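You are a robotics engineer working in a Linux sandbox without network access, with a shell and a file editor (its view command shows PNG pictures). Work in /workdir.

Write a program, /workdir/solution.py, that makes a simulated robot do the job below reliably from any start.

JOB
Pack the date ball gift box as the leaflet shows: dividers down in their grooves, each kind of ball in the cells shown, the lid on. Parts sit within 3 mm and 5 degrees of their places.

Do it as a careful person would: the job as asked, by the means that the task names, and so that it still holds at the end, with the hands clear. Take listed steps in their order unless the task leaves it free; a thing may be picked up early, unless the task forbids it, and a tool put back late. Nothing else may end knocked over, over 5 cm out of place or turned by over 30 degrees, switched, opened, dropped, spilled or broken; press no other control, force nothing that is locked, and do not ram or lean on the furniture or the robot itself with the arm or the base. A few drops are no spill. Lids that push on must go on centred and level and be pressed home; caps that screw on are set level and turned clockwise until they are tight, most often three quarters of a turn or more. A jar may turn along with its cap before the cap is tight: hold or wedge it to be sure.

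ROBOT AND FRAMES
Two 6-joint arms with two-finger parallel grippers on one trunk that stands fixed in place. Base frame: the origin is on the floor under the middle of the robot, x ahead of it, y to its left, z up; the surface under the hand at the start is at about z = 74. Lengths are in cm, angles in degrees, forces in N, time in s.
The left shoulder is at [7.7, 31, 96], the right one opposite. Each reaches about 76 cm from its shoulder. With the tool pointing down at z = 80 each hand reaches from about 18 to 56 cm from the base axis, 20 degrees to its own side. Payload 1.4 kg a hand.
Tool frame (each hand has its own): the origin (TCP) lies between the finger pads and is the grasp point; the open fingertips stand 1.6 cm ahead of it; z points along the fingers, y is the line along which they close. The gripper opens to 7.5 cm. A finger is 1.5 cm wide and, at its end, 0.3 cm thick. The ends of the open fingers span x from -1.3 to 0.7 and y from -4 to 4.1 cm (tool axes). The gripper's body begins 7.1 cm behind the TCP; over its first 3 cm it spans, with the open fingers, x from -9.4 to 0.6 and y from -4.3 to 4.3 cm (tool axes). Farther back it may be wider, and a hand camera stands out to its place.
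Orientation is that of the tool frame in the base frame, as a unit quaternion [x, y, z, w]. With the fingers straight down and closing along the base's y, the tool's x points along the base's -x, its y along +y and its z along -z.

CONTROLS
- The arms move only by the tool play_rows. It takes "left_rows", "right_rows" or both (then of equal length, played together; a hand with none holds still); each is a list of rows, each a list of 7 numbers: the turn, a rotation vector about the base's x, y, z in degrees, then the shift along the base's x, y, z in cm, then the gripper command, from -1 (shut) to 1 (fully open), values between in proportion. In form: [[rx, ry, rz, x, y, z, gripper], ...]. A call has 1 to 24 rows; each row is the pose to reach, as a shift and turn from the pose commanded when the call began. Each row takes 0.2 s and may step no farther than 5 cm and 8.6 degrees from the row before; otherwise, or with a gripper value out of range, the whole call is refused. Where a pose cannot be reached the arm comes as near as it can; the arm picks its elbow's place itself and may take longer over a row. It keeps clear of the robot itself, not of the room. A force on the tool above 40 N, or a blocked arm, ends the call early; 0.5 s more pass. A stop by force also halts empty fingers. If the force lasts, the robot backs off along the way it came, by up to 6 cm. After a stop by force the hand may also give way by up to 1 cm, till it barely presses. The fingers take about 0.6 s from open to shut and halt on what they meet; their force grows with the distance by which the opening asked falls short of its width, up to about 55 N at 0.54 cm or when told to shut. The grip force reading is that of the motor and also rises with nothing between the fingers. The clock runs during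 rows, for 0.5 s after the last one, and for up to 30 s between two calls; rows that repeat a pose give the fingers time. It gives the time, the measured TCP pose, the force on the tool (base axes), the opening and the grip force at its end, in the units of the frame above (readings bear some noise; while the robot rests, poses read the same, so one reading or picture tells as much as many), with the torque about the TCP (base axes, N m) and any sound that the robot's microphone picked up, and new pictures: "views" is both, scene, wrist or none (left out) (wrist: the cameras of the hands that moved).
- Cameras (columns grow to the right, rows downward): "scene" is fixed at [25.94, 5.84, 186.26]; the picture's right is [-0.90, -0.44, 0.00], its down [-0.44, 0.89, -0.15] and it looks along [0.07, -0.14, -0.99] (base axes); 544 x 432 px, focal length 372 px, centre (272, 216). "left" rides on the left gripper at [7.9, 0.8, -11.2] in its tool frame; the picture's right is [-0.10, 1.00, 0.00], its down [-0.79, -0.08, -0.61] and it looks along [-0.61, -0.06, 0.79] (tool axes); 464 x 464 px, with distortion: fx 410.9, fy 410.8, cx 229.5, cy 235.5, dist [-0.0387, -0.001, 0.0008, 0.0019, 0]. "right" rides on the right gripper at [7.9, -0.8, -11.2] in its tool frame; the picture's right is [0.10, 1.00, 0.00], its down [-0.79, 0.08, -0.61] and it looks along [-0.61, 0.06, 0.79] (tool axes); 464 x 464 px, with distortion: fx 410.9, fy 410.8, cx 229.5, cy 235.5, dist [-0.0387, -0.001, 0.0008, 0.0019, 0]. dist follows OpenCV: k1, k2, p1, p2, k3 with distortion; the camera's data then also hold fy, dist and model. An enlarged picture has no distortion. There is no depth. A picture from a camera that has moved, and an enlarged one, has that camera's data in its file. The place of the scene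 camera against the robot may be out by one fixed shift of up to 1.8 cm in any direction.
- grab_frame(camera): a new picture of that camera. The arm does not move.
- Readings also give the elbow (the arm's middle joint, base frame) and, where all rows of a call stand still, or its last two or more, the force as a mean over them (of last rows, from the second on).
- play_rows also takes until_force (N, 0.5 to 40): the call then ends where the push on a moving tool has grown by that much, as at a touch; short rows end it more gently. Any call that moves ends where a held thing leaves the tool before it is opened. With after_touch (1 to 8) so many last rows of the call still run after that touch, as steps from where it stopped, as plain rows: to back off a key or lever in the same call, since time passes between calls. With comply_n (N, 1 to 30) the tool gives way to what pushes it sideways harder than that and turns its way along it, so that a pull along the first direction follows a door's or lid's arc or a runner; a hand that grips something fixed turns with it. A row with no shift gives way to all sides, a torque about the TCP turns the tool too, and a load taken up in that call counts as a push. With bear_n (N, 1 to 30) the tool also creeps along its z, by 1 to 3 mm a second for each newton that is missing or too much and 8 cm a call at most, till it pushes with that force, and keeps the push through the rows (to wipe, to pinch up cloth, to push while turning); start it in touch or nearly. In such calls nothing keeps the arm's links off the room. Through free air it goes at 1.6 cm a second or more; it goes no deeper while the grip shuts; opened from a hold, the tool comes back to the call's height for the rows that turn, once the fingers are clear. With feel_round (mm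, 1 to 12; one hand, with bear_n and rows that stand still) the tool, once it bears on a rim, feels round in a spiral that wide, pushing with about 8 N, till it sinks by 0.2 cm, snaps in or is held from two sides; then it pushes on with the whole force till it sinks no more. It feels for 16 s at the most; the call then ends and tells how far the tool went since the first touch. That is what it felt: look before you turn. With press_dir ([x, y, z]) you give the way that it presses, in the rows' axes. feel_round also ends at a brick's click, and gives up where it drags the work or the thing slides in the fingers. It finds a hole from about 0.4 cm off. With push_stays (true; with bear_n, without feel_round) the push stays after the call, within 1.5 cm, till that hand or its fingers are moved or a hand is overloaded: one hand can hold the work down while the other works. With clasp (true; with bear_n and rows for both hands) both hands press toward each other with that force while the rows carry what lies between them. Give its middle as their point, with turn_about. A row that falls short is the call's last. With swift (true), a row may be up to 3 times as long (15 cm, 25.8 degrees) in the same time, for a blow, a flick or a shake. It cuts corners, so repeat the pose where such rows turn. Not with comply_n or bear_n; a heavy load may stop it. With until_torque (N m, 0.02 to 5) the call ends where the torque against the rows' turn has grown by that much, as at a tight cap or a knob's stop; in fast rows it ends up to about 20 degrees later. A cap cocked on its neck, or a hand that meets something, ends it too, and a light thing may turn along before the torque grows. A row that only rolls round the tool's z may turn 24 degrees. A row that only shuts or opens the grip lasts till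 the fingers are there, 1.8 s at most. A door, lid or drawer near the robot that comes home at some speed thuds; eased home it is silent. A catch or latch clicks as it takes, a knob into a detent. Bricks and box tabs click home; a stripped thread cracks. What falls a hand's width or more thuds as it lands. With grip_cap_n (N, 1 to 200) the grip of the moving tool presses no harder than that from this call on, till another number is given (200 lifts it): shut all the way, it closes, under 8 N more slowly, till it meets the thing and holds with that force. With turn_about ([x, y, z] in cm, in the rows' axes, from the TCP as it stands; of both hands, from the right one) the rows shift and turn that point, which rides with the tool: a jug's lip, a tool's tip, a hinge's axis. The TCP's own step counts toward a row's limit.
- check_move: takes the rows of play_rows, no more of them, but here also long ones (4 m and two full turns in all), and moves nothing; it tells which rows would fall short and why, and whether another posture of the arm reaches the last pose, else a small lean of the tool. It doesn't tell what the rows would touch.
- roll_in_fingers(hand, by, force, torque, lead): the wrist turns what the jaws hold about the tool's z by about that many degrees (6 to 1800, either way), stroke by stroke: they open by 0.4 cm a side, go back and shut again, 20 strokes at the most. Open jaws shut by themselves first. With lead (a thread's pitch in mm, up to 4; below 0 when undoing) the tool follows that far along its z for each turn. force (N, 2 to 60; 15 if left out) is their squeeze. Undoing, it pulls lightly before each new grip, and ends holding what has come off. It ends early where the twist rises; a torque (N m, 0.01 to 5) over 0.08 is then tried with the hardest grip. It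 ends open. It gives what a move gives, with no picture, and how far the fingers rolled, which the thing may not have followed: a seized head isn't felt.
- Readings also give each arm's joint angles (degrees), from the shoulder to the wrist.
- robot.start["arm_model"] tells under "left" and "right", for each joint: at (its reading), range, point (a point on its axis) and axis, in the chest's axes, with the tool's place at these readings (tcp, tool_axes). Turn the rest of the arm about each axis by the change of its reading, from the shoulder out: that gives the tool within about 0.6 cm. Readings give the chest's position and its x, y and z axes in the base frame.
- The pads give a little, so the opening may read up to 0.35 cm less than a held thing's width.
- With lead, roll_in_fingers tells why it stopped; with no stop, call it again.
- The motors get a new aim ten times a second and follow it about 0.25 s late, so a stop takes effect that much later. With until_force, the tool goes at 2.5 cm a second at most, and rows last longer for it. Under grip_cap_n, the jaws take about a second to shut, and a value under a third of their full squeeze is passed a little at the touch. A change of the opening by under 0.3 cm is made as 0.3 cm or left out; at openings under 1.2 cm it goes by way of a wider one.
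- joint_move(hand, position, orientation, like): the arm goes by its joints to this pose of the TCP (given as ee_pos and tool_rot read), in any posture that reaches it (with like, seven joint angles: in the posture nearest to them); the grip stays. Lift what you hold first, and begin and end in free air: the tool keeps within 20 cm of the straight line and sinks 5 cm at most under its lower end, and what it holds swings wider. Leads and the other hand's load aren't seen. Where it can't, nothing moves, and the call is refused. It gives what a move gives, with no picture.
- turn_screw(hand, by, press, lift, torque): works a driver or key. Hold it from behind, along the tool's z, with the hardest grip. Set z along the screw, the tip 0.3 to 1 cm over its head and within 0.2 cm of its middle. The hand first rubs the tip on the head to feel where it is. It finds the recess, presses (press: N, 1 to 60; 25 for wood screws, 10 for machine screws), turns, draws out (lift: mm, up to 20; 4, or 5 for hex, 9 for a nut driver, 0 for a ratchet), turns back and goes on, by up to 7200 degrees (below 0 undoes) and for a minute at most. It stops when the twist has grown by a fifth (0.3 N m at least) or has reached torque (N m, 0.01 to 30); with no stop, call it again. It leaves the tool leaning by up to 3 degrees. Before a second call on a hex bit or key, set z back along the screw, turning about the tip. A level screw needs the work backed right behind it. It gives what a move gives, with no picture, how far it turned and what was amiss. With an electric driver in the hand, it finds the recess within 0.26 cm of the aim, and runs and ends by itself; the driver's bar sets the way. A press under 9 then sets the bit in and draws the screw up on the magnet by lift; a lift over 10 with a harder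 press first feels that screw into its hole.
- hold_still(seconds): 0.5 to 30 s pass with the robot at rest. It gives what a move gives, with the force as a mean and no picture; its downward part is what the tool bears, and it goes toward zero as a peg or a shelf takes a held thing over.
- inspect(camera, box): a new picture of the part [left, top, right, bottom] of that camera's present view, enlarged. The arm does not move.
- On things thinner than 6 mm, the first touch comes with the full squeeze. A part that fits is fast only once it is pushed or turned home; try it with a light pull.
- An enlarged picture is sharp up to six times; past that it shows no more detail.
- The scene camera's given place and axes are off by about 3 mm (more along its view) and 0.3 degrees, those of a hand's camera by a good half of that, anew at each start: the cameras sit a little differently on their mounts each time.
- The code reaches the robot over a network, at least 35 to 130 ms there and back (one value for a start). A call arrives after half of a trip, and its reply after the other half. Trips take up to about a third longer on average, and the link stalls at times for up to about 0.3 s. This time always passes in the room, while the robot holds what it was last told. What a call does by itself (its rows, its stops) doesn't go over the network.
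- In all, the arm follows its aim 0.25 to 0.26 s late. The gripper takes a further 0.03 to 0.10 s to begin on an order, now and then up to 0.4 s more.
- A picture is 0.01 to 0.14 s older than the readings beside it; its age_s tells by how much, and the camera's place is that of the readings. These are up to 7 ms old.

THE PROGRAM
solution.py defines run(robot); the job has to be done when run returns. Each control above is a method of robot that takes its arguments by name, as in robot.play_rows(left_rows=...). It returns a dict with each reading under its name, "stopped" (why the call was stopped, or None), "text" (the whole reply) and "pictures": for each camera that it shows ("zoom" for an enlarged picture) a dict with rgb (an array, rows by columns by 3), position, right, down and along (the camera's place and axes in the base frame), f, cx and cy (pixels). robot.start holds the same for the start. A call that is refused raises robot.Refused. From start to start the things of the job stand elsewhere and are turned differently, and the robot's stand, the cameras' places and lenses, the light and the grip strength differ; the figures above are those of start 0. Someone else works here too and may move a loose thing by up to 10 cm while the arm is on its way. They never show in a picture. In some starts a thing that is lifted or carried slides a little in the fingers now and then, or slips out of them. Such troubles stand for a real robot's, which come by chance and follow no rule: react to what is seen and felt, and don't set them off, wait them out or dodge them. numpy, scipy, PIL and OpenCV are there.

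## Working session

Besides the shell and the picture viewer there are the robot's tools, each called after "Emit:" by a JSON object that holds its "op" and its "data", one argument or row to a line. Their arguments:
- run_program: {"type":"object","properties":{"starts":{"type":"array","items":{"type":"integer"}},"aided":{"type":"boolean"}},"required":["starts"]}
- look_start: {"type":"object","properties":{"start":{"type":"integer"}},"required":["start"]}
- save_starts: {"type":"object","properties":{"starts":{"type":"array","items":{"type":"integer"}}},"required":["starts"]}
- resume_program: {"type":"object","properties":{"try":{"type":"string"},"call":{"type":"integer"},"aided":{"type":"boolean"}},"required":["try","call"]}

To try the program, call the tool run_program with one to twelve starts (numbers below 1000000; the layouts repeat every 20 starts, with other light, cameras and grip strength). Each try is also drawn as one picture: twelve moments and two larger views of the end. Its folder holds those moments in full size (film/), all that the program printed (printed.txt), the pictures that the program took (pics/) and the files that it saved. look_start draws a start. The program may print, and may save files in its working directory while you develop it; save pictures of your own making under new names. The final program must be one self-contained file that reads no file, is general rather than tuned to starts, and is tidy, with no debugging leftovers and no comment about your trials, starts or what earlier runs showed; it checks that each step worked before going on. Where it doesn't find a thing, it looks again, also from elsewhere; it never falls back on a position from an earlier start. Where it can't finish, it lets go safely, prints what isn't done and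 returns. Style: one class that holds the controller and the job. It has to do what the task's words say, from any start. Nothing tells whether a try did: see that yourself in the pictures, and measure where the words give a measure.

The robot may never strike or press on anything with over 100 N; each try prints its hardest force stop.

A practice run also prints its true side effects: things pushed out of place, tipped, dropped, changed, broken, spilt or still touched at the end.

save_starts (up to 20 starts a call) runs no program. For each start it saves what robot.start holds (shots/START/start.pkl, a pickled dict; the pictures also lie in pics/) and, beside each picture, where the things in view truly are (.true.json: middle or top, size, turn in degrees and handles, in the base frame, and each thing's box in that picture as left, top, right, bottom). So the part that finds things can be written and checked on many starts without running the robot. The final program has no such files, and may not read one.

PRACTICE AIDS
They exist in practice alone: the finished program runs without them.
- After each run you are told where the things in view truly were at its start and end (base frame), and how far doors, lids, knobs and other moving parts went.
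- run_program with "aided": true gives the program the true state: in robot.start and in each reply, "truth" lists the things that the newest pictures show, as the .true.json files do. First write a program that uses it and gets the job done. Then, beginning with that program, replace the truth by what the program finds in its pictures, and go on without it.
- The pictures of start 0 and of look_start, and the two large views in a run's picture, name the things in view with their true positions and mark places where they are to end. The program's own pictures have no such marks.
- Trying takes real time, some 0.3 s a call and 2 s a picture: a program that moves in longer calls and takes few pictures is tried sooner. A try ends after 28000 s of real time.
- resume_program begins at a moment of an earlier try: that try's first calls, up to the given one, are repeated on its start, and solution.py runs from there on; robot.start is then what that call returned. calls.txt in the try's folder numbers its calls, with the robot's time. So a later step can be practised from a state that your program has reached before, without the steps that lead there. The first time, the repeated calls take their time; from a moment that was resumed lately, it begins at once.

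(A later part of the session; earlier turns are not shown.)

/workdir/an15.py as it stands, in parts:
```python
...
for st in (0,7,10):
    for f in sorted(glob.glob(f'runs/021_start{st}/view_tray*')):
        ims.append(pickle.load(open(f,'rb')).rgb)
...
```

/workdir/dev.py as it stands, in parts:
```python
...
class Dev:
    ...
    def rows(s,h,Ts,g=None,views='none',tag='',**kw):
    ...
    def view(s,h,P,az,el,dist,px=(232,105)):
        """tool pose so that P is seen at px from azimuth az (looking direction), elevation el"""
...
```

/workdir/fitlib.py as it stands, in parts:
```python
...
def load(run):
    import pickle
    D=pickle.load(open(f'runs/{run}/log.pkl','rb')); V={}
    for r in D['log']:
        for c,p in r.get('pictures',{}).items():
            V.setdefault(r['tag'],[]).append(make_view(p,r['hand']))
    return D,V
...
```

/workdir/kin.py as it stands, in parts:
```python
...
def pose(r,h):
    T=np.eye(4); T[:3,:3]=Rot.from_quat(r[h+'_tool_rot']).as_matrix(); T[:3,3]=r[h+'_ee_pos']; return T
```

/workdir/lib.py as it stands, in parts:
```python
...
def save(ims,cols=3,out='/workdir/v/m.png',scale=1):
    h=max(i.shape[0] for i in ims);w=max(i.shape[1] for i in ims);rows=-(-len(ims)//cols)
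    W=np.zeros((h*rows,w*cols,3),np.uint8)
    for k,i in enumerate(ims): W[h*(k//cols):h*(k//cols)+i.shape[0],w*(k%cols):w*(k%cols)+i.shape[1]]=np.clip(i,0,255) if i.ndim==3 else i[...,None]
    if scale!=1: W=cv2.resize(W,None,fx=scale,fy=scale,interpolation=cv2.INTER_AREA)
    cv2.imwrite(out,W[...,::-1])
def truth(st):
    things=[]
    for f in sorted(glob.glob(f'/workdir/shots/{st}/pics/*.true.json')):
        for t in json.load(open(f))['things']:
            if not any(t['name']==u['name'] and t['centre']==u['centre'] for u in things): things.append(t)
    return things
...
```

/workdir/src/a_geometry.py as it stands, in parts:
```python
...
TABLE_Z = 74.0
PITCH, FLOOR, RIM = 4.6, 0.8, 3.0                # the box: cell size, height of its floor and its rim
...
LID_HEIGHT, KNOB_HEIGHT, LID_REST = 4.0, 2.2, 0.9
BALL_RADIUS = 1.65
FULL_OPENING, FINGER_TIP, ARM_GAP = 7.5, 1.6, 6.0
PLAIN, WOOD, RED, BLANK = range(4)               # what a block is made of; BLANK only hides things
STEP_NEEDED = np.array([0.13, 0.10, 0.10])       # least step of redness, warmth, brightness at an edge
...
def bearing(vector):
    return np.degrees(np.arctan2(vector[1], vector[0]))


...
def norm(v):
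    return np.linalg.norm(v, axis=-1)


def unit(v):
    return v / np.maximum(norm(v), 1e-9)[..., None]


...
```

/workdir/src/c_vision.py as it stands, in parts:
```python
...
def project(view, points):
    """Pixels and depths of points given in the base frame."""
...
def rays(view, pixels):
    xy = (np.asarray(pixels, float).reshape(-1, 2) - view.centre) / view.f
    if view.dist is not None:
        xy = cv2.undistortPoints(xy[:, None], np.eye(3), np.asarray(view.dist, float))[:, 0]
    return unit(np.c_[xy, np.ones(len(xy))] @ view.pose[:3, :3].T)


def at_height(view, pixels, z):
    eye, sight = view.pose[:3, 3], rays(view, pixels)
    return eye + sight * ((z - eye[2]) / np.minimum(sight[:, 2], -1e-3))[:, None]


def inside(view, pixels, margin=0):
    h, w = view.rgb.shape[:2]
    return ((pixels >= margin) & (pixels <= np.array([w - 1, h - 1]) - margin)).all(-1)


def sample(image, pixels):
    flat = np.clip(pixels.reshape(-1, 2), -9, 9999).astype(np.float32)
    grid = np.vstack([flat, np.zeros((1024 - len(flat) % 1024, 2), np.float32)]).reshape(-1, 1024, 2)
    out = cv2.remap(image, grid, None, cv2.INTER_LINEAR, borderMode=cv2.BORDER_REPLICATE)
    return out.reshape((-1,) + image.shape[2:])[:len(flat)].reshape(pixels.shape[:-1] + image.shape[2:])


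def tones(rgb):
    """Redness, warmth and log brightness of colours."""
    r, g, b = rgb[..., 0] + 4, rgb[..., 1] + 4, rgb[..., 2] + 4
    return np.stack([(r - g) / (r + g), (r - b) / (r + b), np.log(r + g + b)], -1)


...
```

```bash
cd /workdir && cat > src/cc_balls.py <<'E'

# ---------------------------------------------------------------- balls and the leaflet's key

def rings(view, centres, radii, count):
    """Log colours along spokes round these centres, which spokes are in sight, and their directions."""
    sight = unit(centres - view.pose[:3, 3])
    u, angles = unit(np.cross(sight, view.pose[:3, 0])), np.linspace(0, 2 * np.pi, count, endpoint=False)[:, None]
    spokes = np.cos(angles) * u[:, None] + np.sin(angles) * np.cross(sight, u)[:, None]
    pixels = project(view, centres[:, None, None] + np.array(radii)[:, None] * spokes[:, :, None])[0]
    clear = (inside(view, pixels) & (sample(view.blind, pixels) == 0)).all(2)
    return np.log(sample(view.rgb, pixels) + 12), clear, spokes


def outline(view, centre):
    """Fit a circle to the ball near this centre. Its size in the picture tells how far off it is."""
    eye, offsets = view.pose[:3, 3], np.linspace(-0.6, 0.6, 61)
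    for reach in (0.36, 0.1, 0.04):
        colour, clear, spokes = (a[0] for a in rings(view, centre[None], BALL_RADIUS + offsets, 72))
        if clear.mean() < 0.45:
            return None
        colour, spokes = colour[clear], spokes[clear]
        step = norm(colour[:, 4:] - colour[:, :-4])
        step = np.sqrt(step / (step.max(1, keepdims=True) + 0.1))
        axes = np.linalg.svd(spokes)[2][:2]
        trials = reach * np.array(list(product(np.linspace(-1, 1, 11), np.linspace(-1, 1, 11), np.linspace(-0.5, 0.5, 7))))
        at = np.interp(trials[:, :2] @ axes @ spokes.T + trials[:, 2:], offsets[2:-2], np.arange(57)) + 57 * np.arange(len(step))
        score = np.interp(at, np.arange(step.size), step.ravel()).mean(1)
        best = trials[score.argmax()]
        centre = eye + (centre + best[:2] @ axes - eye) * BALL_RADIUS / (BALL_RADIUS + best[2])
    colour, clear, _ = (a[0] for a in rings(view, centre[None], BALL_RADIUS * np.linspace(0.1, 1.5, 15), 72))
    inner, outer = np.exp(colour[clear, :7]).mean((0, 1)) - 12, np.median(np.exp(colour[clear, -3:]), (0, 1)) - 12
    return Bag(centre=centre, score=score.max(), shown=clear.mean(), tone=tones(inner), around=tones(outer))


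def spot_balls(view, near=None, span=0.0):
    """The balls that a view shows at the height of the table, all or those within a span of a point."""
    height = TABLE_Z + BALL_RADIUS + 0.2
    size = view.f[0] / norm(at_height(view, view.centre * [1, 0.5], height)[0] - view.pose[:3, 3])
    grid = np.arange(0, len(view.rgb), max(2.0, 0.22 * size))
    centres = at_height(view, np.array(list(product(grid, grid))), height)
    centres = centres[norm(centres - view.pose[:3, 3]) < 70]
    if near is not None:
        centres = centres[norm(centres - near) < span]
    colour, clear, _ = rings(view, centres, BALL_RADIUS + np.array([-0.25, 0.25, 0.6]), 20)
    across, beyond = norm(colour[:, :, 1] - colour[:, :, 0]), norm(colour[:, :, 2] - colour[:, :, 1])
    score = (np.clip((across - beyond) / (across + 0.15), 0, 1) * clear).sum(1) / np.maximum(clear.sum(1), 13)
    balls = []
    while len(score) and score.max() > 0.3:
        centre, first = centres[score.argmax()], score.max()
        score[norm(centres - centre) < 2.5] = 0
        ball = outline(view, centre)
        if ball:
            ball.first = first
            balls.append(ball)
    return balls
E
cat > an16.py <<'E'
from lib import *
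def alltruth(st):
    T={tuple(t['centre']):t['name'] for t in truth(st) if 'ball' in t['name']}
    for f in glob.glob(f'runs/021_start{st}/log.pkl'):
        for n,kw,r in pickle.load(open(f,'rb')):
            for t in r.get('truth',[]):
                if 'ball' in t['name']: T[tuple(t['centre'])]=t['name']
    return T
ims=[];rows=[]
for st in (0,2,4,5,7,9,10,13,19):
    T=alltruth(st); C=np.array(list(T)); names=list(T.values())
    for f in sorted(glob.glob(f'runs/021_start{st}/view_tray*')):
        v=pickle.load(open(f,'rb')); v.rgb=v.rgb.astype(np.float32); t=time.time()
        B=spot_balls(v); dt=time.time()-t
        im=v.rgb.astype(np.uint8).copy()
        for b in B:
            p,d=project(v,b.centre); cv2.circle(im,tuple((p*16).astype(int)),int(16*BALL_RADIUS*411/d),(0,255,0) if b.score>0.7 else (255,0,0),1,cv2.LINE_AA,4)
            cv2.putText(im,f'{b.first:.2f} {b.score:.2f}',tuple((p+[-30,-20]).astype(int)),0,0.4,(255,255,0))
            g=at_height(v,p,75.9)[0]; D=norm(C-g); i=D.argmin()
            rows.append((st,names[i] if D[i]<3 else 'none',b.first,b.score,b.shown,b.centre[2]-C[i,2],*(g-C[i])[:2],*b.tone,*b.around))
        ims.append(im)
print(dt)
for nm in sorted({r[1] for r in rows}):
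    A=np.array([r[2:] for r in rows if r[1]==nm]); print(nm,len(A)); print(np.percentile(A,[0,10,50,90,100],axis=0))
pickle.dump(rows,open('v/rows.pkl','wb'))
save(ims[:12],4,scale=0.75)
E
python3 an16.py
```

```text
0.5007503032684326
coconut ball 107
[[ 0.3   0.39  0.51 -6.4  -2.71 -2.92 -0.02 -0.03  5.37 -0.02 -0.03  5.4 ]
 [ 0.32  0.46  0.65 -4.14 -1.91 -1.72  0.01  0.01  5.7  -0.   -0.01  5.65]
 [ 0.53  0.69  1.   -0.52 -0.36  0.18  0.02  0.04  6.33  0.02  0.04  5.94]
 [ 0.73  0.85  1.    0.89  1.46  1.72  0.04  0.07  6.52  0.04  0.07  6.34]
 [ 0.76  0.89  1.    3.65  2.7   2.95  0.06  0.1   6.63  0.05  0.1   6.6 ]]
none 1181
[[  0.3    0.33   0.    -6.51 -18.92 -35.99    nan    nan    nan    nan    nan    nan]
 [  0.31   0.42   0.58  -5.32  -6.2  -22.34    nan    nan    nan    nan    nan    nan]
 [  0.36   0.48   1.    -2.09   2.59  -9.73    nan    nan    nan    nan    nan    nan]
 [  0.48   0.59   1.     2.65  24.8    1.92    nan    nan    nan    nan    nan    nan]
 [  0.85   0.86   1.     4.85  47.4   30.91    nan    nan    nan    nan    nan    nan]]
pistachio ball 56
[[ 0.31  0.44  0.43 -6.24 -2.63 -2.88 -0.02  0.    5.34 -0.02 -0.03  5.36]
 [ 0.34  0.48  0.6  -4.39 -2.19 -0.84 -0.01  0.04  5.49 -0.01 -0.02  5.51]
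 [ 0.57  0.68  1.   -0.39 -0.38  0.12  0.    0.34  5.77  0.02  0.05  5.9 ]
 [ 0.68  0.8   1.    0.51  0.95  1.53  0.03  0.36  5.93  0.04  0.1   6.34]
 [ 0.77  0.86  1.    4.31  2.94  1.9   0.06  0.37  6.41  0.06  0.29  6.5 ]]
plain date ball 101
[[ 0.3   0.39  0.42 -6.33 -2.58 -2.79 -0.   -0.01  4.86 -0.01 -0.02  5.4 ]
 [ 0.33  0.47  0.64 -5.11 -2.03 -2.28  0.01  0.02  5.17  0.    0.    5.58]
 [ 0.6   0.67  1.   -1.66 -0.36  0.15  0.16  0.27  5.46  0.02  0.04  5.96]
 [ 0.77  0.81  1.    0.11  1.62  1.89  0.2   0.33  6.21  0.04  0.07  6.28]
 [ 0.89  0.87  1.    3.51  2.64  2.67  0.25  0.38  6.52  0.06  0.12  6.56]]
sesame ball 48
[[ 0.31  0.43  0.31 -5.28 -2.9  -2.34 -0.01 -0.01  5.29 -0.01 -0.01  5.39]
 [ 0.32  0.48  0.58 -4.25 -2.12 -1.34  0.01  0.03  5.51 -0.   -0.    5.59]
 [ 0.51  0.65  1.   -0.07 -0.31  0.02  0.09  0.24  6.09  0.02  0.04  5.96]
 [ 0.6   0.77  1.    1.37  1.33  1.45  0.11  0.28  6.28  0.05  0.1   6.34]
 [ 0.72  0.82  1.    4.51  2.52  2.65  0.12  0.33  6.58  0.09  0.23  6.58]]<string>:31: RuntimeWarning: Mean of empty slice.
numpy/_core/_methods.py:136: RuntimeWarning: invalid value encountered in divide
  ret = um.true_divide(
numpy/_core/fromnumeric.py:3860: RuntimeWarning: Mean of empty slice.
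  return _methods._mean(a, axis=axis, dtype=dtype,
```

View /workdir/v/m.png

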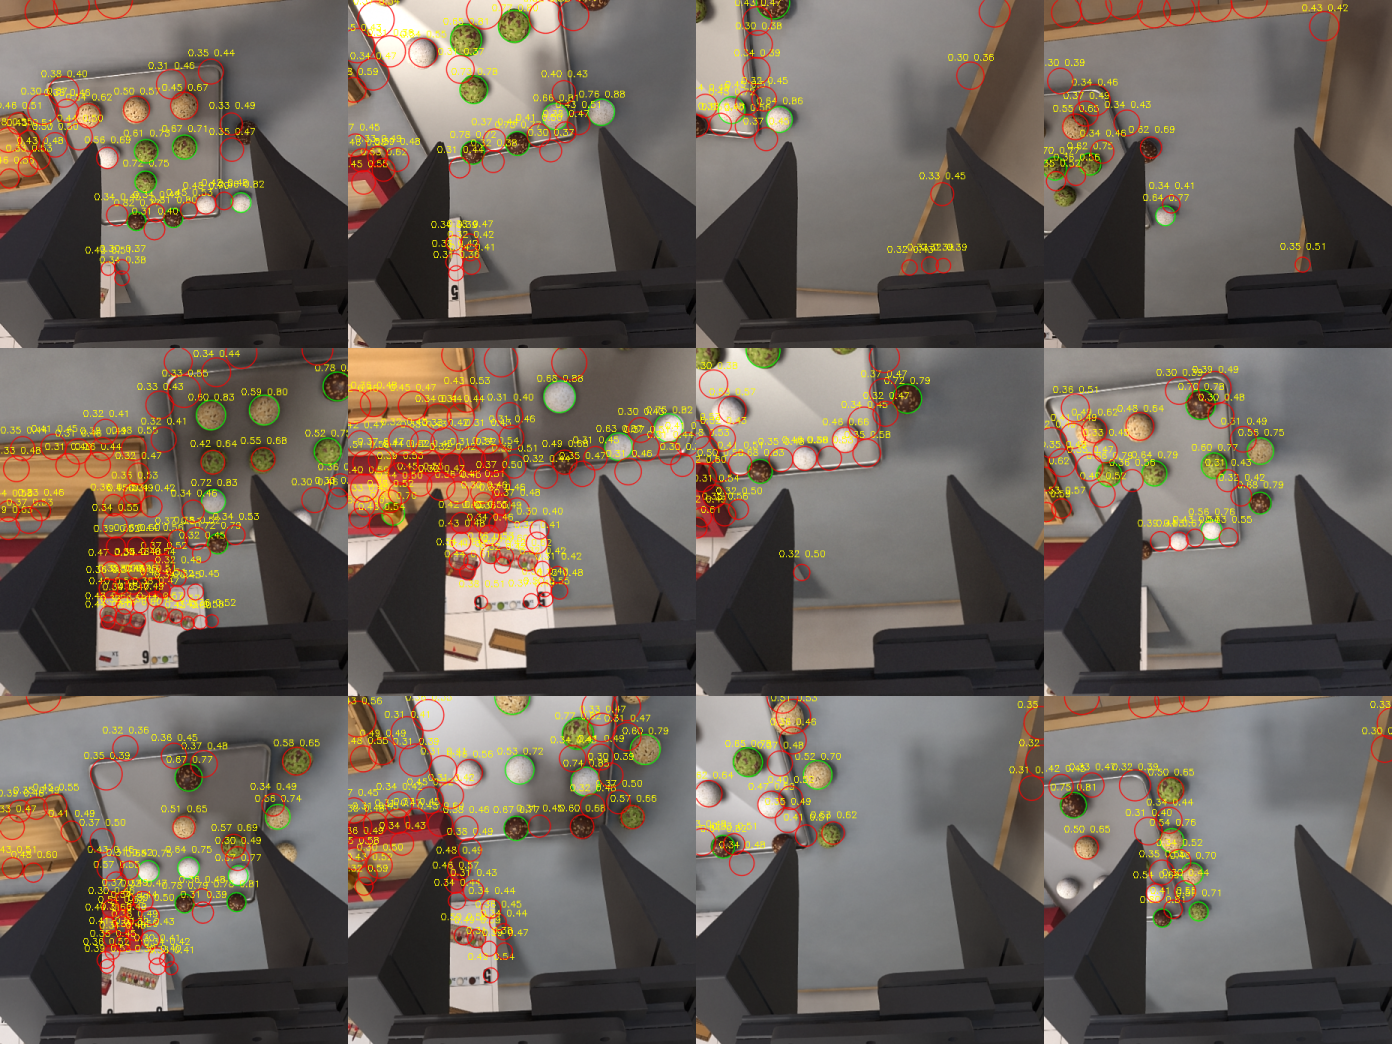

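```bash
cd /workdir && cat > an17.py <<'E'
from lib import *
from an16h import *
ims=[]
for st in (0,2,4,5,7,9,10,13,19):
    T=alltruth(st); C=np.array(list(T)); names=list(T.values())
    for f in sorted(glob.glob(f'runs/021_start{st}/view_tray*'))[1:3]:
        v=pickle.load(open(f,'rb')); v.rgb=v.rgb.astype(np.float32)
        for c,n in T.items():
            p,d=project(v,np.array(c))
            if n.startswith(('coc','ses')) and inside(v,p,30) and p[1]<170:
                ims.append(cv2.resize(cv2.getRectSubPix(v.rgb,(80,80),tuple(map(float,p))),None,fx=2,fy=2,interpolation=cv2.INTER_CUBIC))
print(len(ims)); save(ims[:32],8)
E
cat > an16h.py <<'E'
from lib import *
def alltruth(st):
    T={tuple(t['centre']):t['name'] for t in truth(st) if 'ball' in t['name']}
    for f in glob.glob(f'/workdir/runs/021_start{st}/log.pkl'):
        for n,kw,r in pickle.load(open(f,'rb')):
            for t in r.get('truth',[]):
                if 'ball' in t['name']: T[tuple(t['centre'])]=t['name']
    return T
E
python3 an17.py; python3 -c "
from an16h import *
print([len(alltruth(s)) for s in range(20)])"
```

```text
31
[9, 9, 9, 9, 9, 9, 9, 10, 9, 9, 9, 9, 9, 9, 9, 12, 9, 9, 9, 12]
```

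View /workdir/v/m.png

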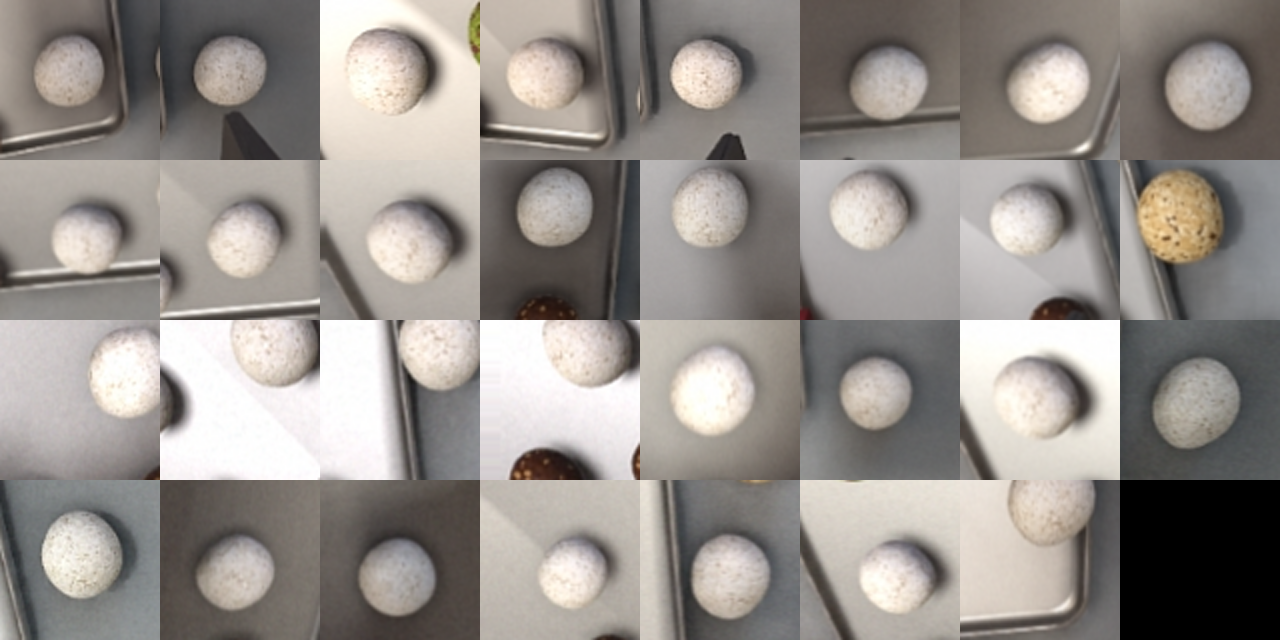

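```bash
cd /workdir && cat > src/cc_balls.py <<'E'

# ---------------------------------------------------------------- balls and the leaflet's key

def edge_field(view, faint):
    """The doubled direction of the change of colour at each pixel: of length near 1 where it is more than faint."""
    colour = cv2.GaussianBlur(np.log(view.rgb + 20), (0, 0), 0.9)
    dx, dy = (cv2.Sobel(colour, cv2.CV_32F, *order, scale=1 / 8) for order in ((1, 0), (0, 1)))
    xx, xy, yy = (dx * dx).sum(2), (dx * dy).sum(2), (dy * dy).sum(2)
    return np.dstack([xx - yy, 2 * xy]) / (xx + yy + faint * np.sqrt(xx + yy) + 1e-6)[..., None]


def rings(view, centres, radii, count):
    """Pixels along spokes round these centres, which spokes are in sight, and their directions."""
    sight = unit(centres - view.pose[:3, 3])
    u, angles = unit(np.cross(sight, view.pose[:3, 0])), np.linspace(0, 2 * np.pi, count, endpoint=False)[:, None]
    spokes = np.cos(angles) * u[..., None, :] + np.sin(angles) * np.cross(sight, u)[..., None, :]
    pixels = project(view, centres[..., None, None, :] + np.array(radii)[:, None] * spokes[..., None, :])[0]
    return pixels, (inside(view, pixels, 2) & (sample(view.blind, pixels) == 0)).all(-1), spokes


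def roundness(field, pixels):
    """How well the picture's edges run round the rings, from -1 to 1 for each of their pixels."""
    tangent = unit(np.roll(pixels, 1, -3) - np.roll(pixels, -1, -3))
    (x, y), (cos, sin) = np.moveaxis(tangent, -1, 0), np.moveaxis(sample(field, pixels), -1, 0)
    return (y * y - x * x) * cos - 2 * x * y * sin


def outline(view, centre):
    """Fit a circle to the ball near this centre. Its size in the picture tells how far off it is."""
    eye, offsets, field = view.pose[:3, 3], np.linspace(-0.5, 0.5, 51), edge_field(view, 0.05)
    grid = np.array(list(product(np.linspace(-1, 1, 11), np.linspace(-1, 1, 11), np.linspace(-0.4, 0.4, 5))))
    for reach in (0.3, 0.1, 0.04):
        pixels, clear, spokes = rings(view, centre, BALL_RADIUS + offsets, 72)
        if clear.mean() < 0.45:
            return None
        match, axes = np.maximum(roundness(field, pixels)[clear], 0) ** 2, spokes[[0, 18]]
        at = np.interp(reach * (grid[:, :2] @ axes @ spokes[clear].T + grid[:, 2:]), offsets, np.arange(51))
        best = reach * grid[np.interp(at + 51 * np.arange(len(match)), np.arange(match.size), match.ravel()).sum(1).argmax()]
        centre = eye + (centre + best[:2] @ axes - eye) * BALL_RADIUS / (BALL_RADIUS + best[2])
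    pixels, clear, _ = rings(view, centre, BALL_RADIUS + np.linspace(-0.1, 0.1, 5), 72)
    score = (roundness(edge_field(view, 0.004), pixels)[clear].max(1) > 0.72).sum() / max(clear.sum(), 36)
    colour = sample(view.rgb, rings(view, centre, BALL_RADIUS * np.linspace(0.1, 1.5, 15), 72)[0])
    return Bag(centre=centre, score=score, shown=clear.mean(), tone=tones(colour[:, :7].mean((0, 1))),
               around=tones(np.median(colour[:, -3:], (0, 1))))


def spot_balls(view, near=None, span=0.0):
    """The balls that a view shows at the height of the table, all or those within a span of a point."""
    height = TABLE_Z + BALL_RADIUS + 0.2
    size = view.f[0] / norm(at_height(view, view.centre * [1, 0.5], height)[0] - view.pose[:3, 3])
    grid = np.arange(0, len(view.rgb), max(2.0, 0.2 * size))
    centres = at_height(view, np.array(list(product(grid, grid))), height)
    centres = centres[norm(centres - view.pose[:3, 3]) < 70]
    if near is not None:
        centres = centres[norm(centres - near) < span]
    pixels, clear, _ = rings(view, centres, [BALL_RADIUS], 24)
    match = roundness(cv2.GaussianBlur(edge_field(view, 0.01), (0, 0), 0.08 * size), pixels)[..., 0]
    score = (match * clear).sum(1) / np.maximum(clear.sum(1), 16)
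    balls = []
    while len(score) and score.max() > 0.25:
        centre, first = centres[score.argmax()], score.max()
        score[norm(centres - centre) < 2.8] = 0
        ball = outline(view, centre)
        if ball:
            ball.first = first
            balls.append(ball)
    return balls
E
cat > an16.py <<'E'
from an16h import *
ims=[];rows=[]
for st in (0,2,4,5,7,9,10,13,19):
    T=alltruth(st); C=np.array(list(T)); names=list(T.values())
    for f in sorted(glob.glob(f'runs/021_start{st}/view_tray*')):
        v=pickle.load(open(f,'rb')); v.rgb=v.rgb.astype(np.float32); t=time.time()
        B=spot_balls(v); dt=time.time()-t
        im=v.rgb.astype(np.uint8).copy()
        for b in B:
            p,d=project(v,b.centre); cv2.circle(im,tuple((p*16).astype(int)),int(16*BALL_RADIUS*411/d),(0,255,0) if b.score>0.65 else (255,0,0),1,cv2.LINE_AA,4)
            cv2.putText(im,f'{b.first*100:.0f} {b.score*100:.0f}',tuple((p+[-20,-20]).astype(int)),0,0.45,(255,255,0))
            g=at_height(v,p,75.9)[0]; D=norm(C-g); i=D.argmin()
            rows.append((st,names[i] if D[i]<2.5 else 'none',b.first,b.score,b.shown,b.centre[2]-C[i,2],*(g-C[i])[:2],*b.tone,*b.around))
        ims.append(im)
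print(dt)
for nm in sorted({r[1] for r in rows}):
    A=np.array([r[2:] for r in rows if r[1]==nm]); print(nm,len(A)); print(np.percentile(A,[0,10,50,90,100],axis=0))
print(np.histogram([r[3] for r in rows],np.arange(0,1.01,0.05))[0])
pickle.dump(rows,open('v/rows.pkl','wb'))
save(ims[:12],4,scale=0.75)
E
python3 an16.py
```

```text
1.0928373336791992
coconut ball 72
[[ 0.25  0.19  0.57 -4.21 -2.21 -1.9   0.01  0.    5.91 -0.02 -0.02  5.4 ]
 [ 0.51  0.74  0.74 -3.97 -1.61 -0.53  0.01  0.02  6.21 -0.   -0.    5.6 ]
 [ 0.77  0.97  1.   -0.84 -0.39  0.07  0.02  0.04  6.47  0.02  0.04  5.93]
 [ 0.9   1.    1.    0.44  0.89  1.24  0.03  0.06  6.57  0.04  0.07  6.3 ]
 [ 0.94  1.    1.    3.69  1.93  2.1   0.04  0.08  6.64  0.05  0.09  6.56]]
none 720
[[  0.25   0.05   0.46  -4.43 -15.37 -35.37  -0.02  -0.04   4.88  -0.02  -0.02   4.93]
 [  0.26   0.24   0.61  -3.7   -4.44 -20.89  -0.    -0.01   5.39   0.     0.     5.56]
 [  0.31   0.38   1.     0.87   2.46  -6.93   0.03   0.06   5.95   0.03   0.06   5.91]
 [  0.5    0.61   1.     3.25  24.8    2.77   0.26   0.4    6.31   0.24   0.35   6.35]
 [  0.89   1.     1.     3.88  46.34  26.77   0.52   0.66   6.65   0.52   0.47   6.65]]
pistachio ball 42
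[[ 0.31  0.31  0.51 -1.68 -2.39 -0.96 -0.02  0.    5.44 -0.01 -0.03  5.39]
 [ 0.67  0.92  0.74 -0.02 -2.   -0.42 -0.02  0.32  5.5  -0.01 -0.02  5.56]
 [ 0.76  0.97  1.    0.8  -0.25  0.11  0.    0.34  5.76  0.02  0.05  5.9 ]
 [ 0.82  1.    1.    1.47  0.78  0.84  0.03  0.36  5.93  0.04  0.08  6.36]
 [ 0.87  1.    1.    3.57  1.84  2.36  0.05  0.37  6.31  0.06  0.11  6.47]]
plain date ball 59
[[ 0.26  0.22  0.49 -4.26 -2.42 -2.28  0.01  0.01  4.93 -0.01 -0.02  5.39]
 [ 0.3   0.4   0.61 -1.51 -1.98 -1.22  0.04  0.07  5.14  0.    0.01  5.54]
 [ 0.77  0.96  1.   -0.55 -0.4   0.09  0.19  0.31  5.36  0.02  0.04  5.95]
 [ 0.86  1.    1.    0.75  0.31  1.28  0.2   0.34  5.62  0.05  0.08  6.35]
 [ 0.94  1.    1.    2.99  1.66  2.03  0.22  0.36  6.53  0.06  0.1   6.55]]
sesame ball 35
[[ 0.26  0.24  0.49 -4.04 -2.34 -2.09 -0.   -0.    5.61 -0.   -0.01  5.38]
 [ 0.49  0.66  0.61 -2.58 -1.7  -0.79  0.06  0.15  5.83  0.    0.    5.61]
 [ 0.73  0.93  1.    0.13 -0.29 -0.03  0.09  0.25  6.12  0.02  0.05  5.96]
 [ 0.8   0.98  1.    1.64  0.72  1.23  0.11  0.28  6.3   0.05  0.08  6.32]
 [ 0.82  1.    1.    3.49  1.84  2.01  0.12  0.3   6.57  0.05  0.19  6.43]]
[  0   1   5  17  54  90 119 127 121  75  38  21   4   5   3   7  12  17  59 153]
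```

View /workdir/v/m.png

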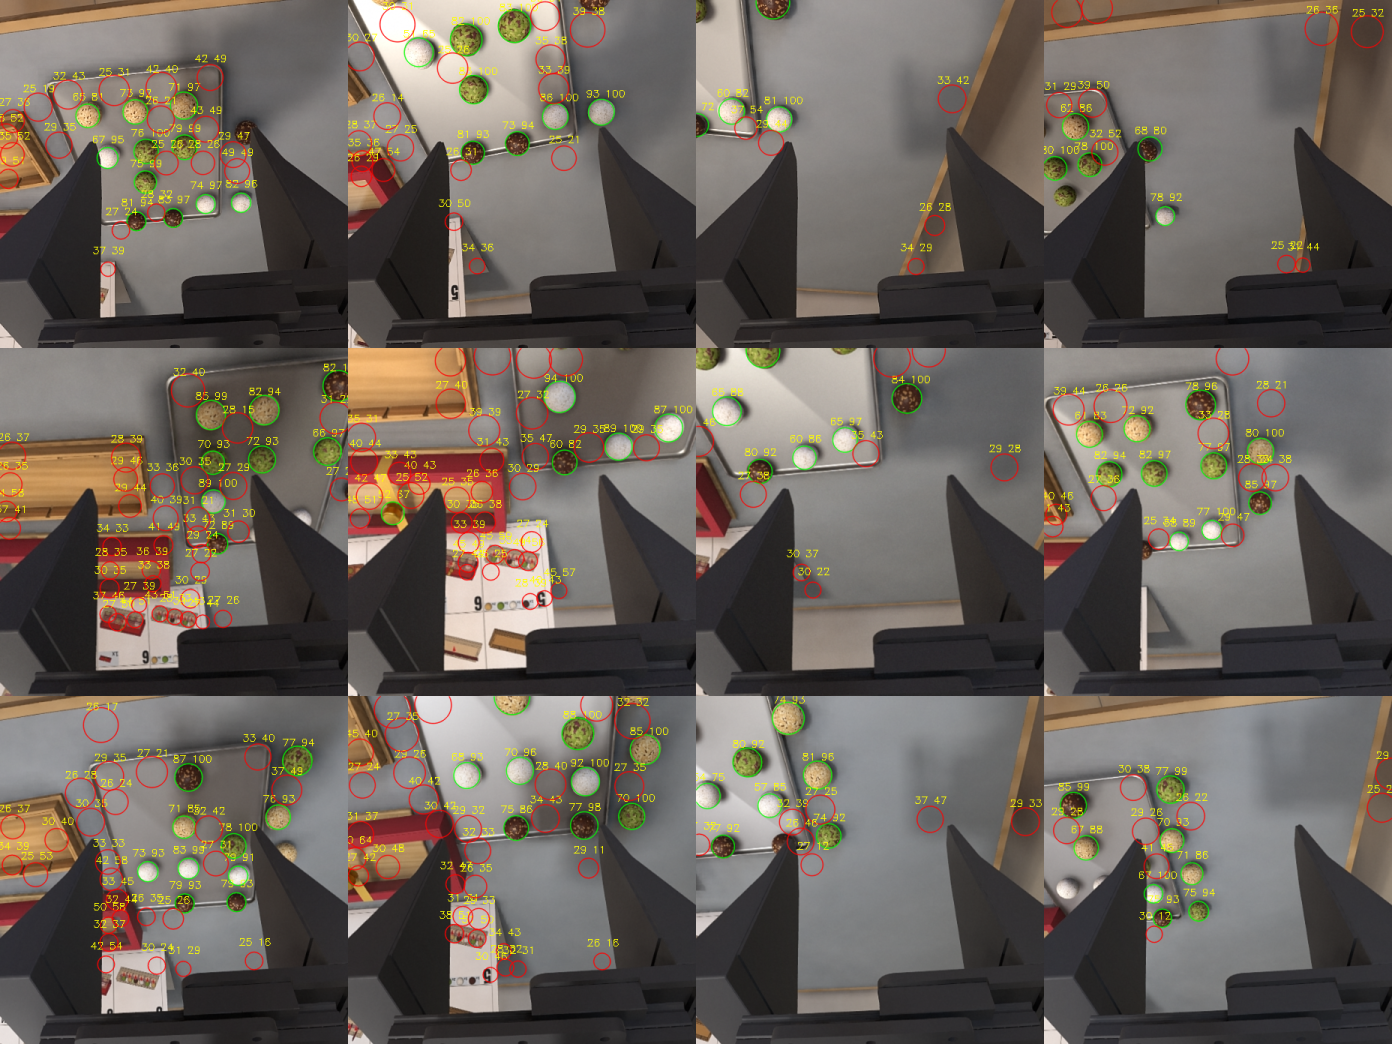

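```bash
cd /workdir && cat >> src/cc_balls.py <<'E'


def read_key(view):
    """The kind of ball that the leaflet's picture from above shows in each cell, or None."""
    ink = (tones(cv2.GaussianBlur(view.rgb, (0, 0), 1))[..., 1] > 0.24).astype(np.uint8)
    ink = cv2.morphologyEx(ink, cv2.MORPH_CLOSE, np.ones((3, 3), np.uint8))
    plan = np.float32([(5.8, 15), (-5.8, 15), (5.8, -15), (-5.8, -15)])
    disc = np.array([p for p in product(np.linspace(-1, 1, 7), repeat=2) if norm(np.array(p)) <= 1])
    for contour in cv2.findContours(ink, cv2.RETR_LIST, cv2.CHAIN_APPROX_SIMPLE)[0]:
        corners = cv2.approxPolyDP(cv2.convexHull(contour), 0.03 * cv2.arcLength(contour, True), True)[:, 0]
        if len(corners) != 4 or cv2.contourArea(contour) < 1200 or not inside(view, corners, 3).all():
            continue
        sight = rays(view, corners)
        sides = np.argsort(-bearing(sight.T)).reshape(2, 2)
        order = [k for side in sides for k in side[np.argsort(-sight[side, 2])]]
        warp = cv2.getPerspectiveTransform(plan, np.float32(corners[order]))
        cells, paper = (tones(np.median(sample(view.rgb, cv2.perspectiveTransform(np.float32(points), warp)), 1))
                        for points in (CELLS[:, None, :2] + disc, [plan * (1.5, 0.8)]))
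        print(cv2.contourArea(contour), paper, (cells - paper).T)
E
python3 - <<'E'
p='/workdir/src/a_geometry.py'; s=open(p).read()
s=s.replace("BALL_RADIUS = 1.65\n","BALL_RADIUS = 1.65\nCELLS = np.array([(x, y, FLOOR + 1.6) for x in (PITCH / 2, -PITCH / 2) for y in PITCH * np.arange(2.5, -3, -1)])\n")
open(p,'w').write(s)
E
cat > an18.py <<'E'
from lib import *
ims=[]
for st in (0,2,4,5,7,9,10,13,19):
    for f in sorted(glob.glob(f'runs/021_start{st}/view_leaflet*')):
        v=pickle.load(open(f,'rb')); v.rgb=v.rgb.astype(np.float32); ims.append(v.rgb)
        print(st, read_key(v))
save(ims,5,scale=0.55)
E
python3 an18.py
```

```text
1658.0 [[0.07 0.1  6.18]] [[ 0.51  0.5   0.09  0.5   0.49  0.47  0.06  0.17  0.05  0.06  0.13  0.17]
 [ 0.47  0.48  0.36  0.48  0.48  0.46  0.05  0.19  0.16  0.16  0.13  0.16]
 [-0.8  -0.8  -0.62 -0.81 -0.79 -0.78 -0.13 -0.57 -0.22 -0.37 -0.42 -0.5 ]]
2727.0 [[0.02 0.03 6.43]] [[ 0.1   0.34  0.18  0.09  0.11  0.34  0.19  0.08  0.08  0.3   0.19  0.06]
 [ 0.13  0.39  0.35  0.4   0.13  0.38  0.31  0.34  0.12  0.32  0.34  0.34]
 [-0.32 -1.32 -0.65 -0.88 -0.31 -1.32 -0.79 -1.01 -0.42 -1.4  -0.67 -0.93]]
3289.0 [[0.02 0.04 6.44]] [[ 0.11  0.33  0.2   0.08  0.11  0.33  0.21  0.08  0.11  0.34  0.21  0.08]
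 [ 0.13  0.37  0.37  0.41  0.13  0.36  0.37  0.4   0.13  0.37  0.38  0.4 ]
 [-0.33 -1.35 -0.61 -0.89 -0.37 -1.35 -0.63 -0.89 -0.37 -1.36 -0.63 -0.9 ]]
0 None
2943.0 [[0.03 0.05 6.41]] [[ 0.11  0.32  0.19  0.08  0.11  0.33  0.19  0.1   0.07  0.28  0.19  0.07]
 [ 0.13  0.36  0.34  0.38  0.13  0.37  0.35  0.35  0.12  0.3   0.33  0.33]
 [-0.32 -1.31 -0.63 -0.87 -0.35 -1.33 -0.81 -1.03 -0.43 -1.4  -0.68 -0.94]]
3323.5 [[0.02 0.04 6.42]] [[ 0.1   0.32  0.2   0.07  0.11  0.31  0.19  0.07  0.1   0.31  0.2   0.08]
 [ 0.13  0.36  0.37  0.39  0.13  0.36  0.37  0.38  0.13  0.35  0.37  0.39]
 [-0.32 -1.34 -0.61 -0.88 -0.33 -1.34 -0.62 -0.9  -0.36 -1.34 -0.61 -0.9 ]]
2 None
1883.0 [[0.21 0.28 5.57]] [[ 0.36  0.34  0.19  0.34  0.33  0.29 -0.08  0.04 -0.04 -0.09 -0.08  0.03]
 [ 0.3   0.31  0.24  0.3   0.29  0.25 -0.12  0.03 -0.01  0.01 -0.12  0.01]
 [-0.15 -0.14 -0.18 -0.15 -0.14 -0.14  0.55  0.09  0.46  0.31  0.57  0.12]]
2886.0 [[0.03 0.04 6.46]] [[ 0.1   0.32  0.18  0.09  0.11  0.33  0.2   0.09  0.09  0.28  0.19  0.07]
 [ 0.13  0.35  0.35  0.38  0.13  0.35  0.32  0.35  0.12  0.3   0.35  0.32]
 [-0.31 -1.29 -0.63 -0.88 -0.34 -1.3  -0.83 -0.99 -0.41 -1.37 -0.66 -0.91]]
3429.5 [[0.03 0.04 6.47]] [[ 0.1   0.31  0.19  0.07  0.11  0.31  0.2   0.08  0.1   0.32  0.19  0.08]
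 [ 0.13  0.36  0.36  0.39  0.13  0.35  0.36  0.38  0.13  0.37  0.36  0.4 ]
 [-0.31 -1.31 -0.58 -0.87 -0.33 -1.3  -0.6  -0.86 -0.33 -1.32 -0.58 -0.87]]
4 None
1336.5 [[0.07 0.09 6.06]] [[ 0.48  0.49  0.21  0.49  0.49  0.48  0.1   0.17  0.11  0.14  0.17  0.15]
 [ 0.47  0.47  0.43  0.49  0.48  0.47  0.11  0.19  0.17  0.18  0.19  0.17]
 [-0.71 -0.7  -0.57 -0.71 -0.68 -0.68 -0.24 -0.47 -0.37 -0.37 -0.43 -0.36]]
2610.5 [[0.02 0.03 6.39]] [[ 0.11  0.34  0.19  0.09  0.11  0.33  0.2   0.09  0.1   0.29  0.19  0.06]
 [ 0.12  0.37  0.35  0.39  0.13  0.35  0.36  0.34  0.11  0.31  0.33  0.32]
 [-0.27 -1.29 -0.59 -0.83 -0.32 -1.28 -0.75 -0.97 -0.41 -1.37 -0.7  -0.96]]
3681.0 [[0.03 0.03 6.41]] [[ 0.1   0.32  0.19  0.08  0.11  0.31  0.18  0.08  0.1   0.33  0.19  0.08]
 [ 0.12  0.36  0.37  0.38  0.13  0.34  0.35  0.39  0.12  0.34  0.37  0.39]
 [-0.29 -1.3  -0.57 -0.85 -0.32 -1.3  -0.58 -0.85 -0.33 -1.31 -0.59 -0.86]]
5 None
3242.5 [[0.03 0.05 6.52]] [[ 0.11  0.32  0.18  0.08  0.11  0.31  0.19  0.07  0.09  0.27  0.19  0.07]
 [ 0.13  0.36  0.33  0.38  0.13  0.35  0.34  0.33  0.11  0.29  0.34  0.3 ]
 [-0.29 -1.28 -0.64 -0.88 -0.37 -1.28 -0.73 -0.96 -0.4  -1.36 -0.7  -0.95]]
2715.5 [[0.06 0.11 6.25]] [[ 0.5   0.5   0.1   0.48  0.45  0.38  0.08  0.16  0.12  0.06  0.08  0.16]
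 [ 0.47  0.47  0.32  0.45  0.44  0.38  0.05  0.14  0.18  0.15  0.05  0.14]
 [-0.79 -0.79 -0.64 -0.77 -0.75 -0.72 -0.25 -0.67 -0.21 -0.45 -0.22 -0.62]]
3566.5 [[0.03 0.05 6.54]] [[ 0.1   0.31  0.2   0.07  0.11  0.31  0.2   0.07  0.1   0.31  0.2   0.08]
 [ 0.12  0.35  0.36  0.38  0.13  0.35  0.37  0.38  0.12  0.34  0.37  0.38]
 [-0.32 -1.3  -0.59 -0.87 -0.35 -1.29 -0.6  -0.86 -0.33 -1.29 -0.59 -0.88]]
7 None
3674.5 [[0.01 0.   6.53]] [[ 0.1   0.32  0.19  0.08  0.11  0.31  0.19  0.07  0.1   0.32  0.2   0.08]
 [ 0.12  0.35  0.37  0.39  0.13  0.35  0.36  0.39  0.12  0.34  0.38  0.39]
 [-0.32 -1.32 -0.6  -0.89 -0.35 -1.32 -0.6  -0.87 -0.33 -1.31 -0.62 -0.89]]
9 None
1532.5 [[0.04 0.07 6.23]] [[ 0.51  0.51  0.47  0.51  0.51  0.5   0.07  0.19  0.19  0.08  0.11  0.19]
 [ 0.48  0.49  0.48  0.49  0.49  0.49  0.05  0.2   0.22  0.18  0.12  0.19]
 [-0.73 -0.72 -0.71 -0.68 -0.68 -0.68  0.01 -0.47 -0.2  -0.26 -0.2  -0.42]]
3082.5 [[0.01 0.01 6.57]] [[ 0.11  0.34  0.13  0.19  0.11  0.33  0.31  0.31  0.28  0.36  0.34  0.14]
 [ 0.13  0.39  0.32  0.38  0.14  0.36  0.33  0.34  0.33  0.36  0.39  0.35]
 [-0.33 -1.24 -0.93 -0.99 -0.36 -1.31 -1.25 -1.24 -1.29 -1.28 -1.19 -1.  ]]
4074.0 [[0.01 0.02 6.57]] [[ 0.1   0.31  0.2   0.08  0.11  0.31  0.19  0.07  0.11  0.31  0.2   0.08]
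 [ 0.12  0.35  0.37  0.39  0.13  0.34  0.37  0.39  0.13  0.35  0.38  0.39]
 [-0.31 -1.31 -0.6  -0.91 -0.36 -1.32 -0.6  -0.86 -0.36 -1.32 -0.62 -0.89]]
10 None
1585.5 [[0.12 0.23 5.86]] [[ 0.01  0.01  0.03  0.21  0.35  0.04  0.14  0.08  0.04  0.04  0.01  0.01]
 [ 0.02  0.02  0.03  0.18  0.29  0.02  0.1   0.06  0.03  0.04  0.02  0.03]
 [ 0.16  0.19  0.2  -0.03 -0.25 -0.03 -0.07  0.01  0.11  0.1   0.14  0.19]]
3483.5 [[0.07 0.11 6.31]] [[ 0.1   0.32  0.18  0.09  0.11  0.32  0.2   0.08  0.08  0.28  0.18  0.06]
 [ 0.13  0.36  0.35  0.38  0.13  0.35  0.3   0.32  0.12  0.3   0.33  0.32]
 [-0.3  -1.27 -0.61 -0.84 -0.33 -1.28 -0.84 -0.99 -0.42 -1.34 -0.65 -0.92]]
3781.5 [[0.07 0.11 6.27]] [[ 0.41  0.4   0.26  0.34  0.32  0.28  0.15  0.08  0.05  0.17  0.12  0.06]
 [ 0.44  0.43  0.39  0.38  0.36  0.32  0.19  0.18  0.09  0.19  0.17  0.17]
 [-0.88 -0.85 -0.87 -0.84 -0.8  -0.75 -0.7  -0.67 -0.5  -0.86 -0.53 -0.68]]
4156.5 [[0.07 0.1  6.35]] [[ 0.11  0.31  0.19  0.08  0.11  0.31  0.2   0.07  0.11  0.31  0.2   0.08]
 [ 0.12  0.35  0.36  0.38  0.13  0.35  0.36  0.38  0.13  0.34  0.36  0.37]
 [-0.35 -1.31 -0.6  -0.88 -0.36 -1.3  -0.62 -0.89 -0.36 -1.3  -0.61 -0.89]]
13 None
1387.5 [[0.05 0.09 6.43]] [[ 0.14  0.14  0.14  0.14  0.14  0.14  0.14  0.15  0.13  0.15  0.14  0.16]
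 [ 0.37  0.36  0.37  0.36  0.37  0.36  0.35  0.35  0.32  0.33  0.35  0.39]
 [-0.6  -0.59 -0.59 -0.58 -0.58 -0.56 -0.61 -0.62 -0.66 -0.72 -0.8  -0.89]]
2316.0 [[0.07 0.14 6.25]] [[ 0.5   0.49  0.45  0.5   0.52  0.49  0.11  0.2   0.16  0.19  0.17  0.21]
 [ 0.47  0.48  0.45  0.49  0.49  0.47  0.08  0.2   0.19  0.21  0.16  0.2 ]
 [-0.78 -0.79 -0.84 -0.81 -0.8  -0.76 -0.41 -0.72 -0.62 -0.63 -0.58 -0.73]]
2689.5 [[0.04 0.08 6.51]] [[ 0.12  0.34  0.17  0.09  0.11  0.34  0.2   0.09  0.1   0.28  0.21  0.07]
 [ 0.14  0.38  0.32  0.38  0.12  0.36  0.36  0.34  0.12  0.32  0.38  0.35]
 [-0.32 -1.31 -0.59 -0.85 -0.31 -1.3  -0.76 -0.98 -0.51 -1.4  -0.77 -1.03]]
3407.0 [[0.04 0.07 6.52]] [[ 0.11  0.33  0.2   0.08  0.11  0.31  0.19  0.08  0.11  0.32  0.2   0.08]
 [ 0.13  0.35  0.36  0.39  0.13  0.35  0.36  0.39  0.12  0.35  0.36  0.39]
 [-0.31 -1.31 -0.58 -0.87 -0.32 -1.28 -0.58 -0.86 -0.34 -1.32 -0.58 -0.85]]
19 None
```

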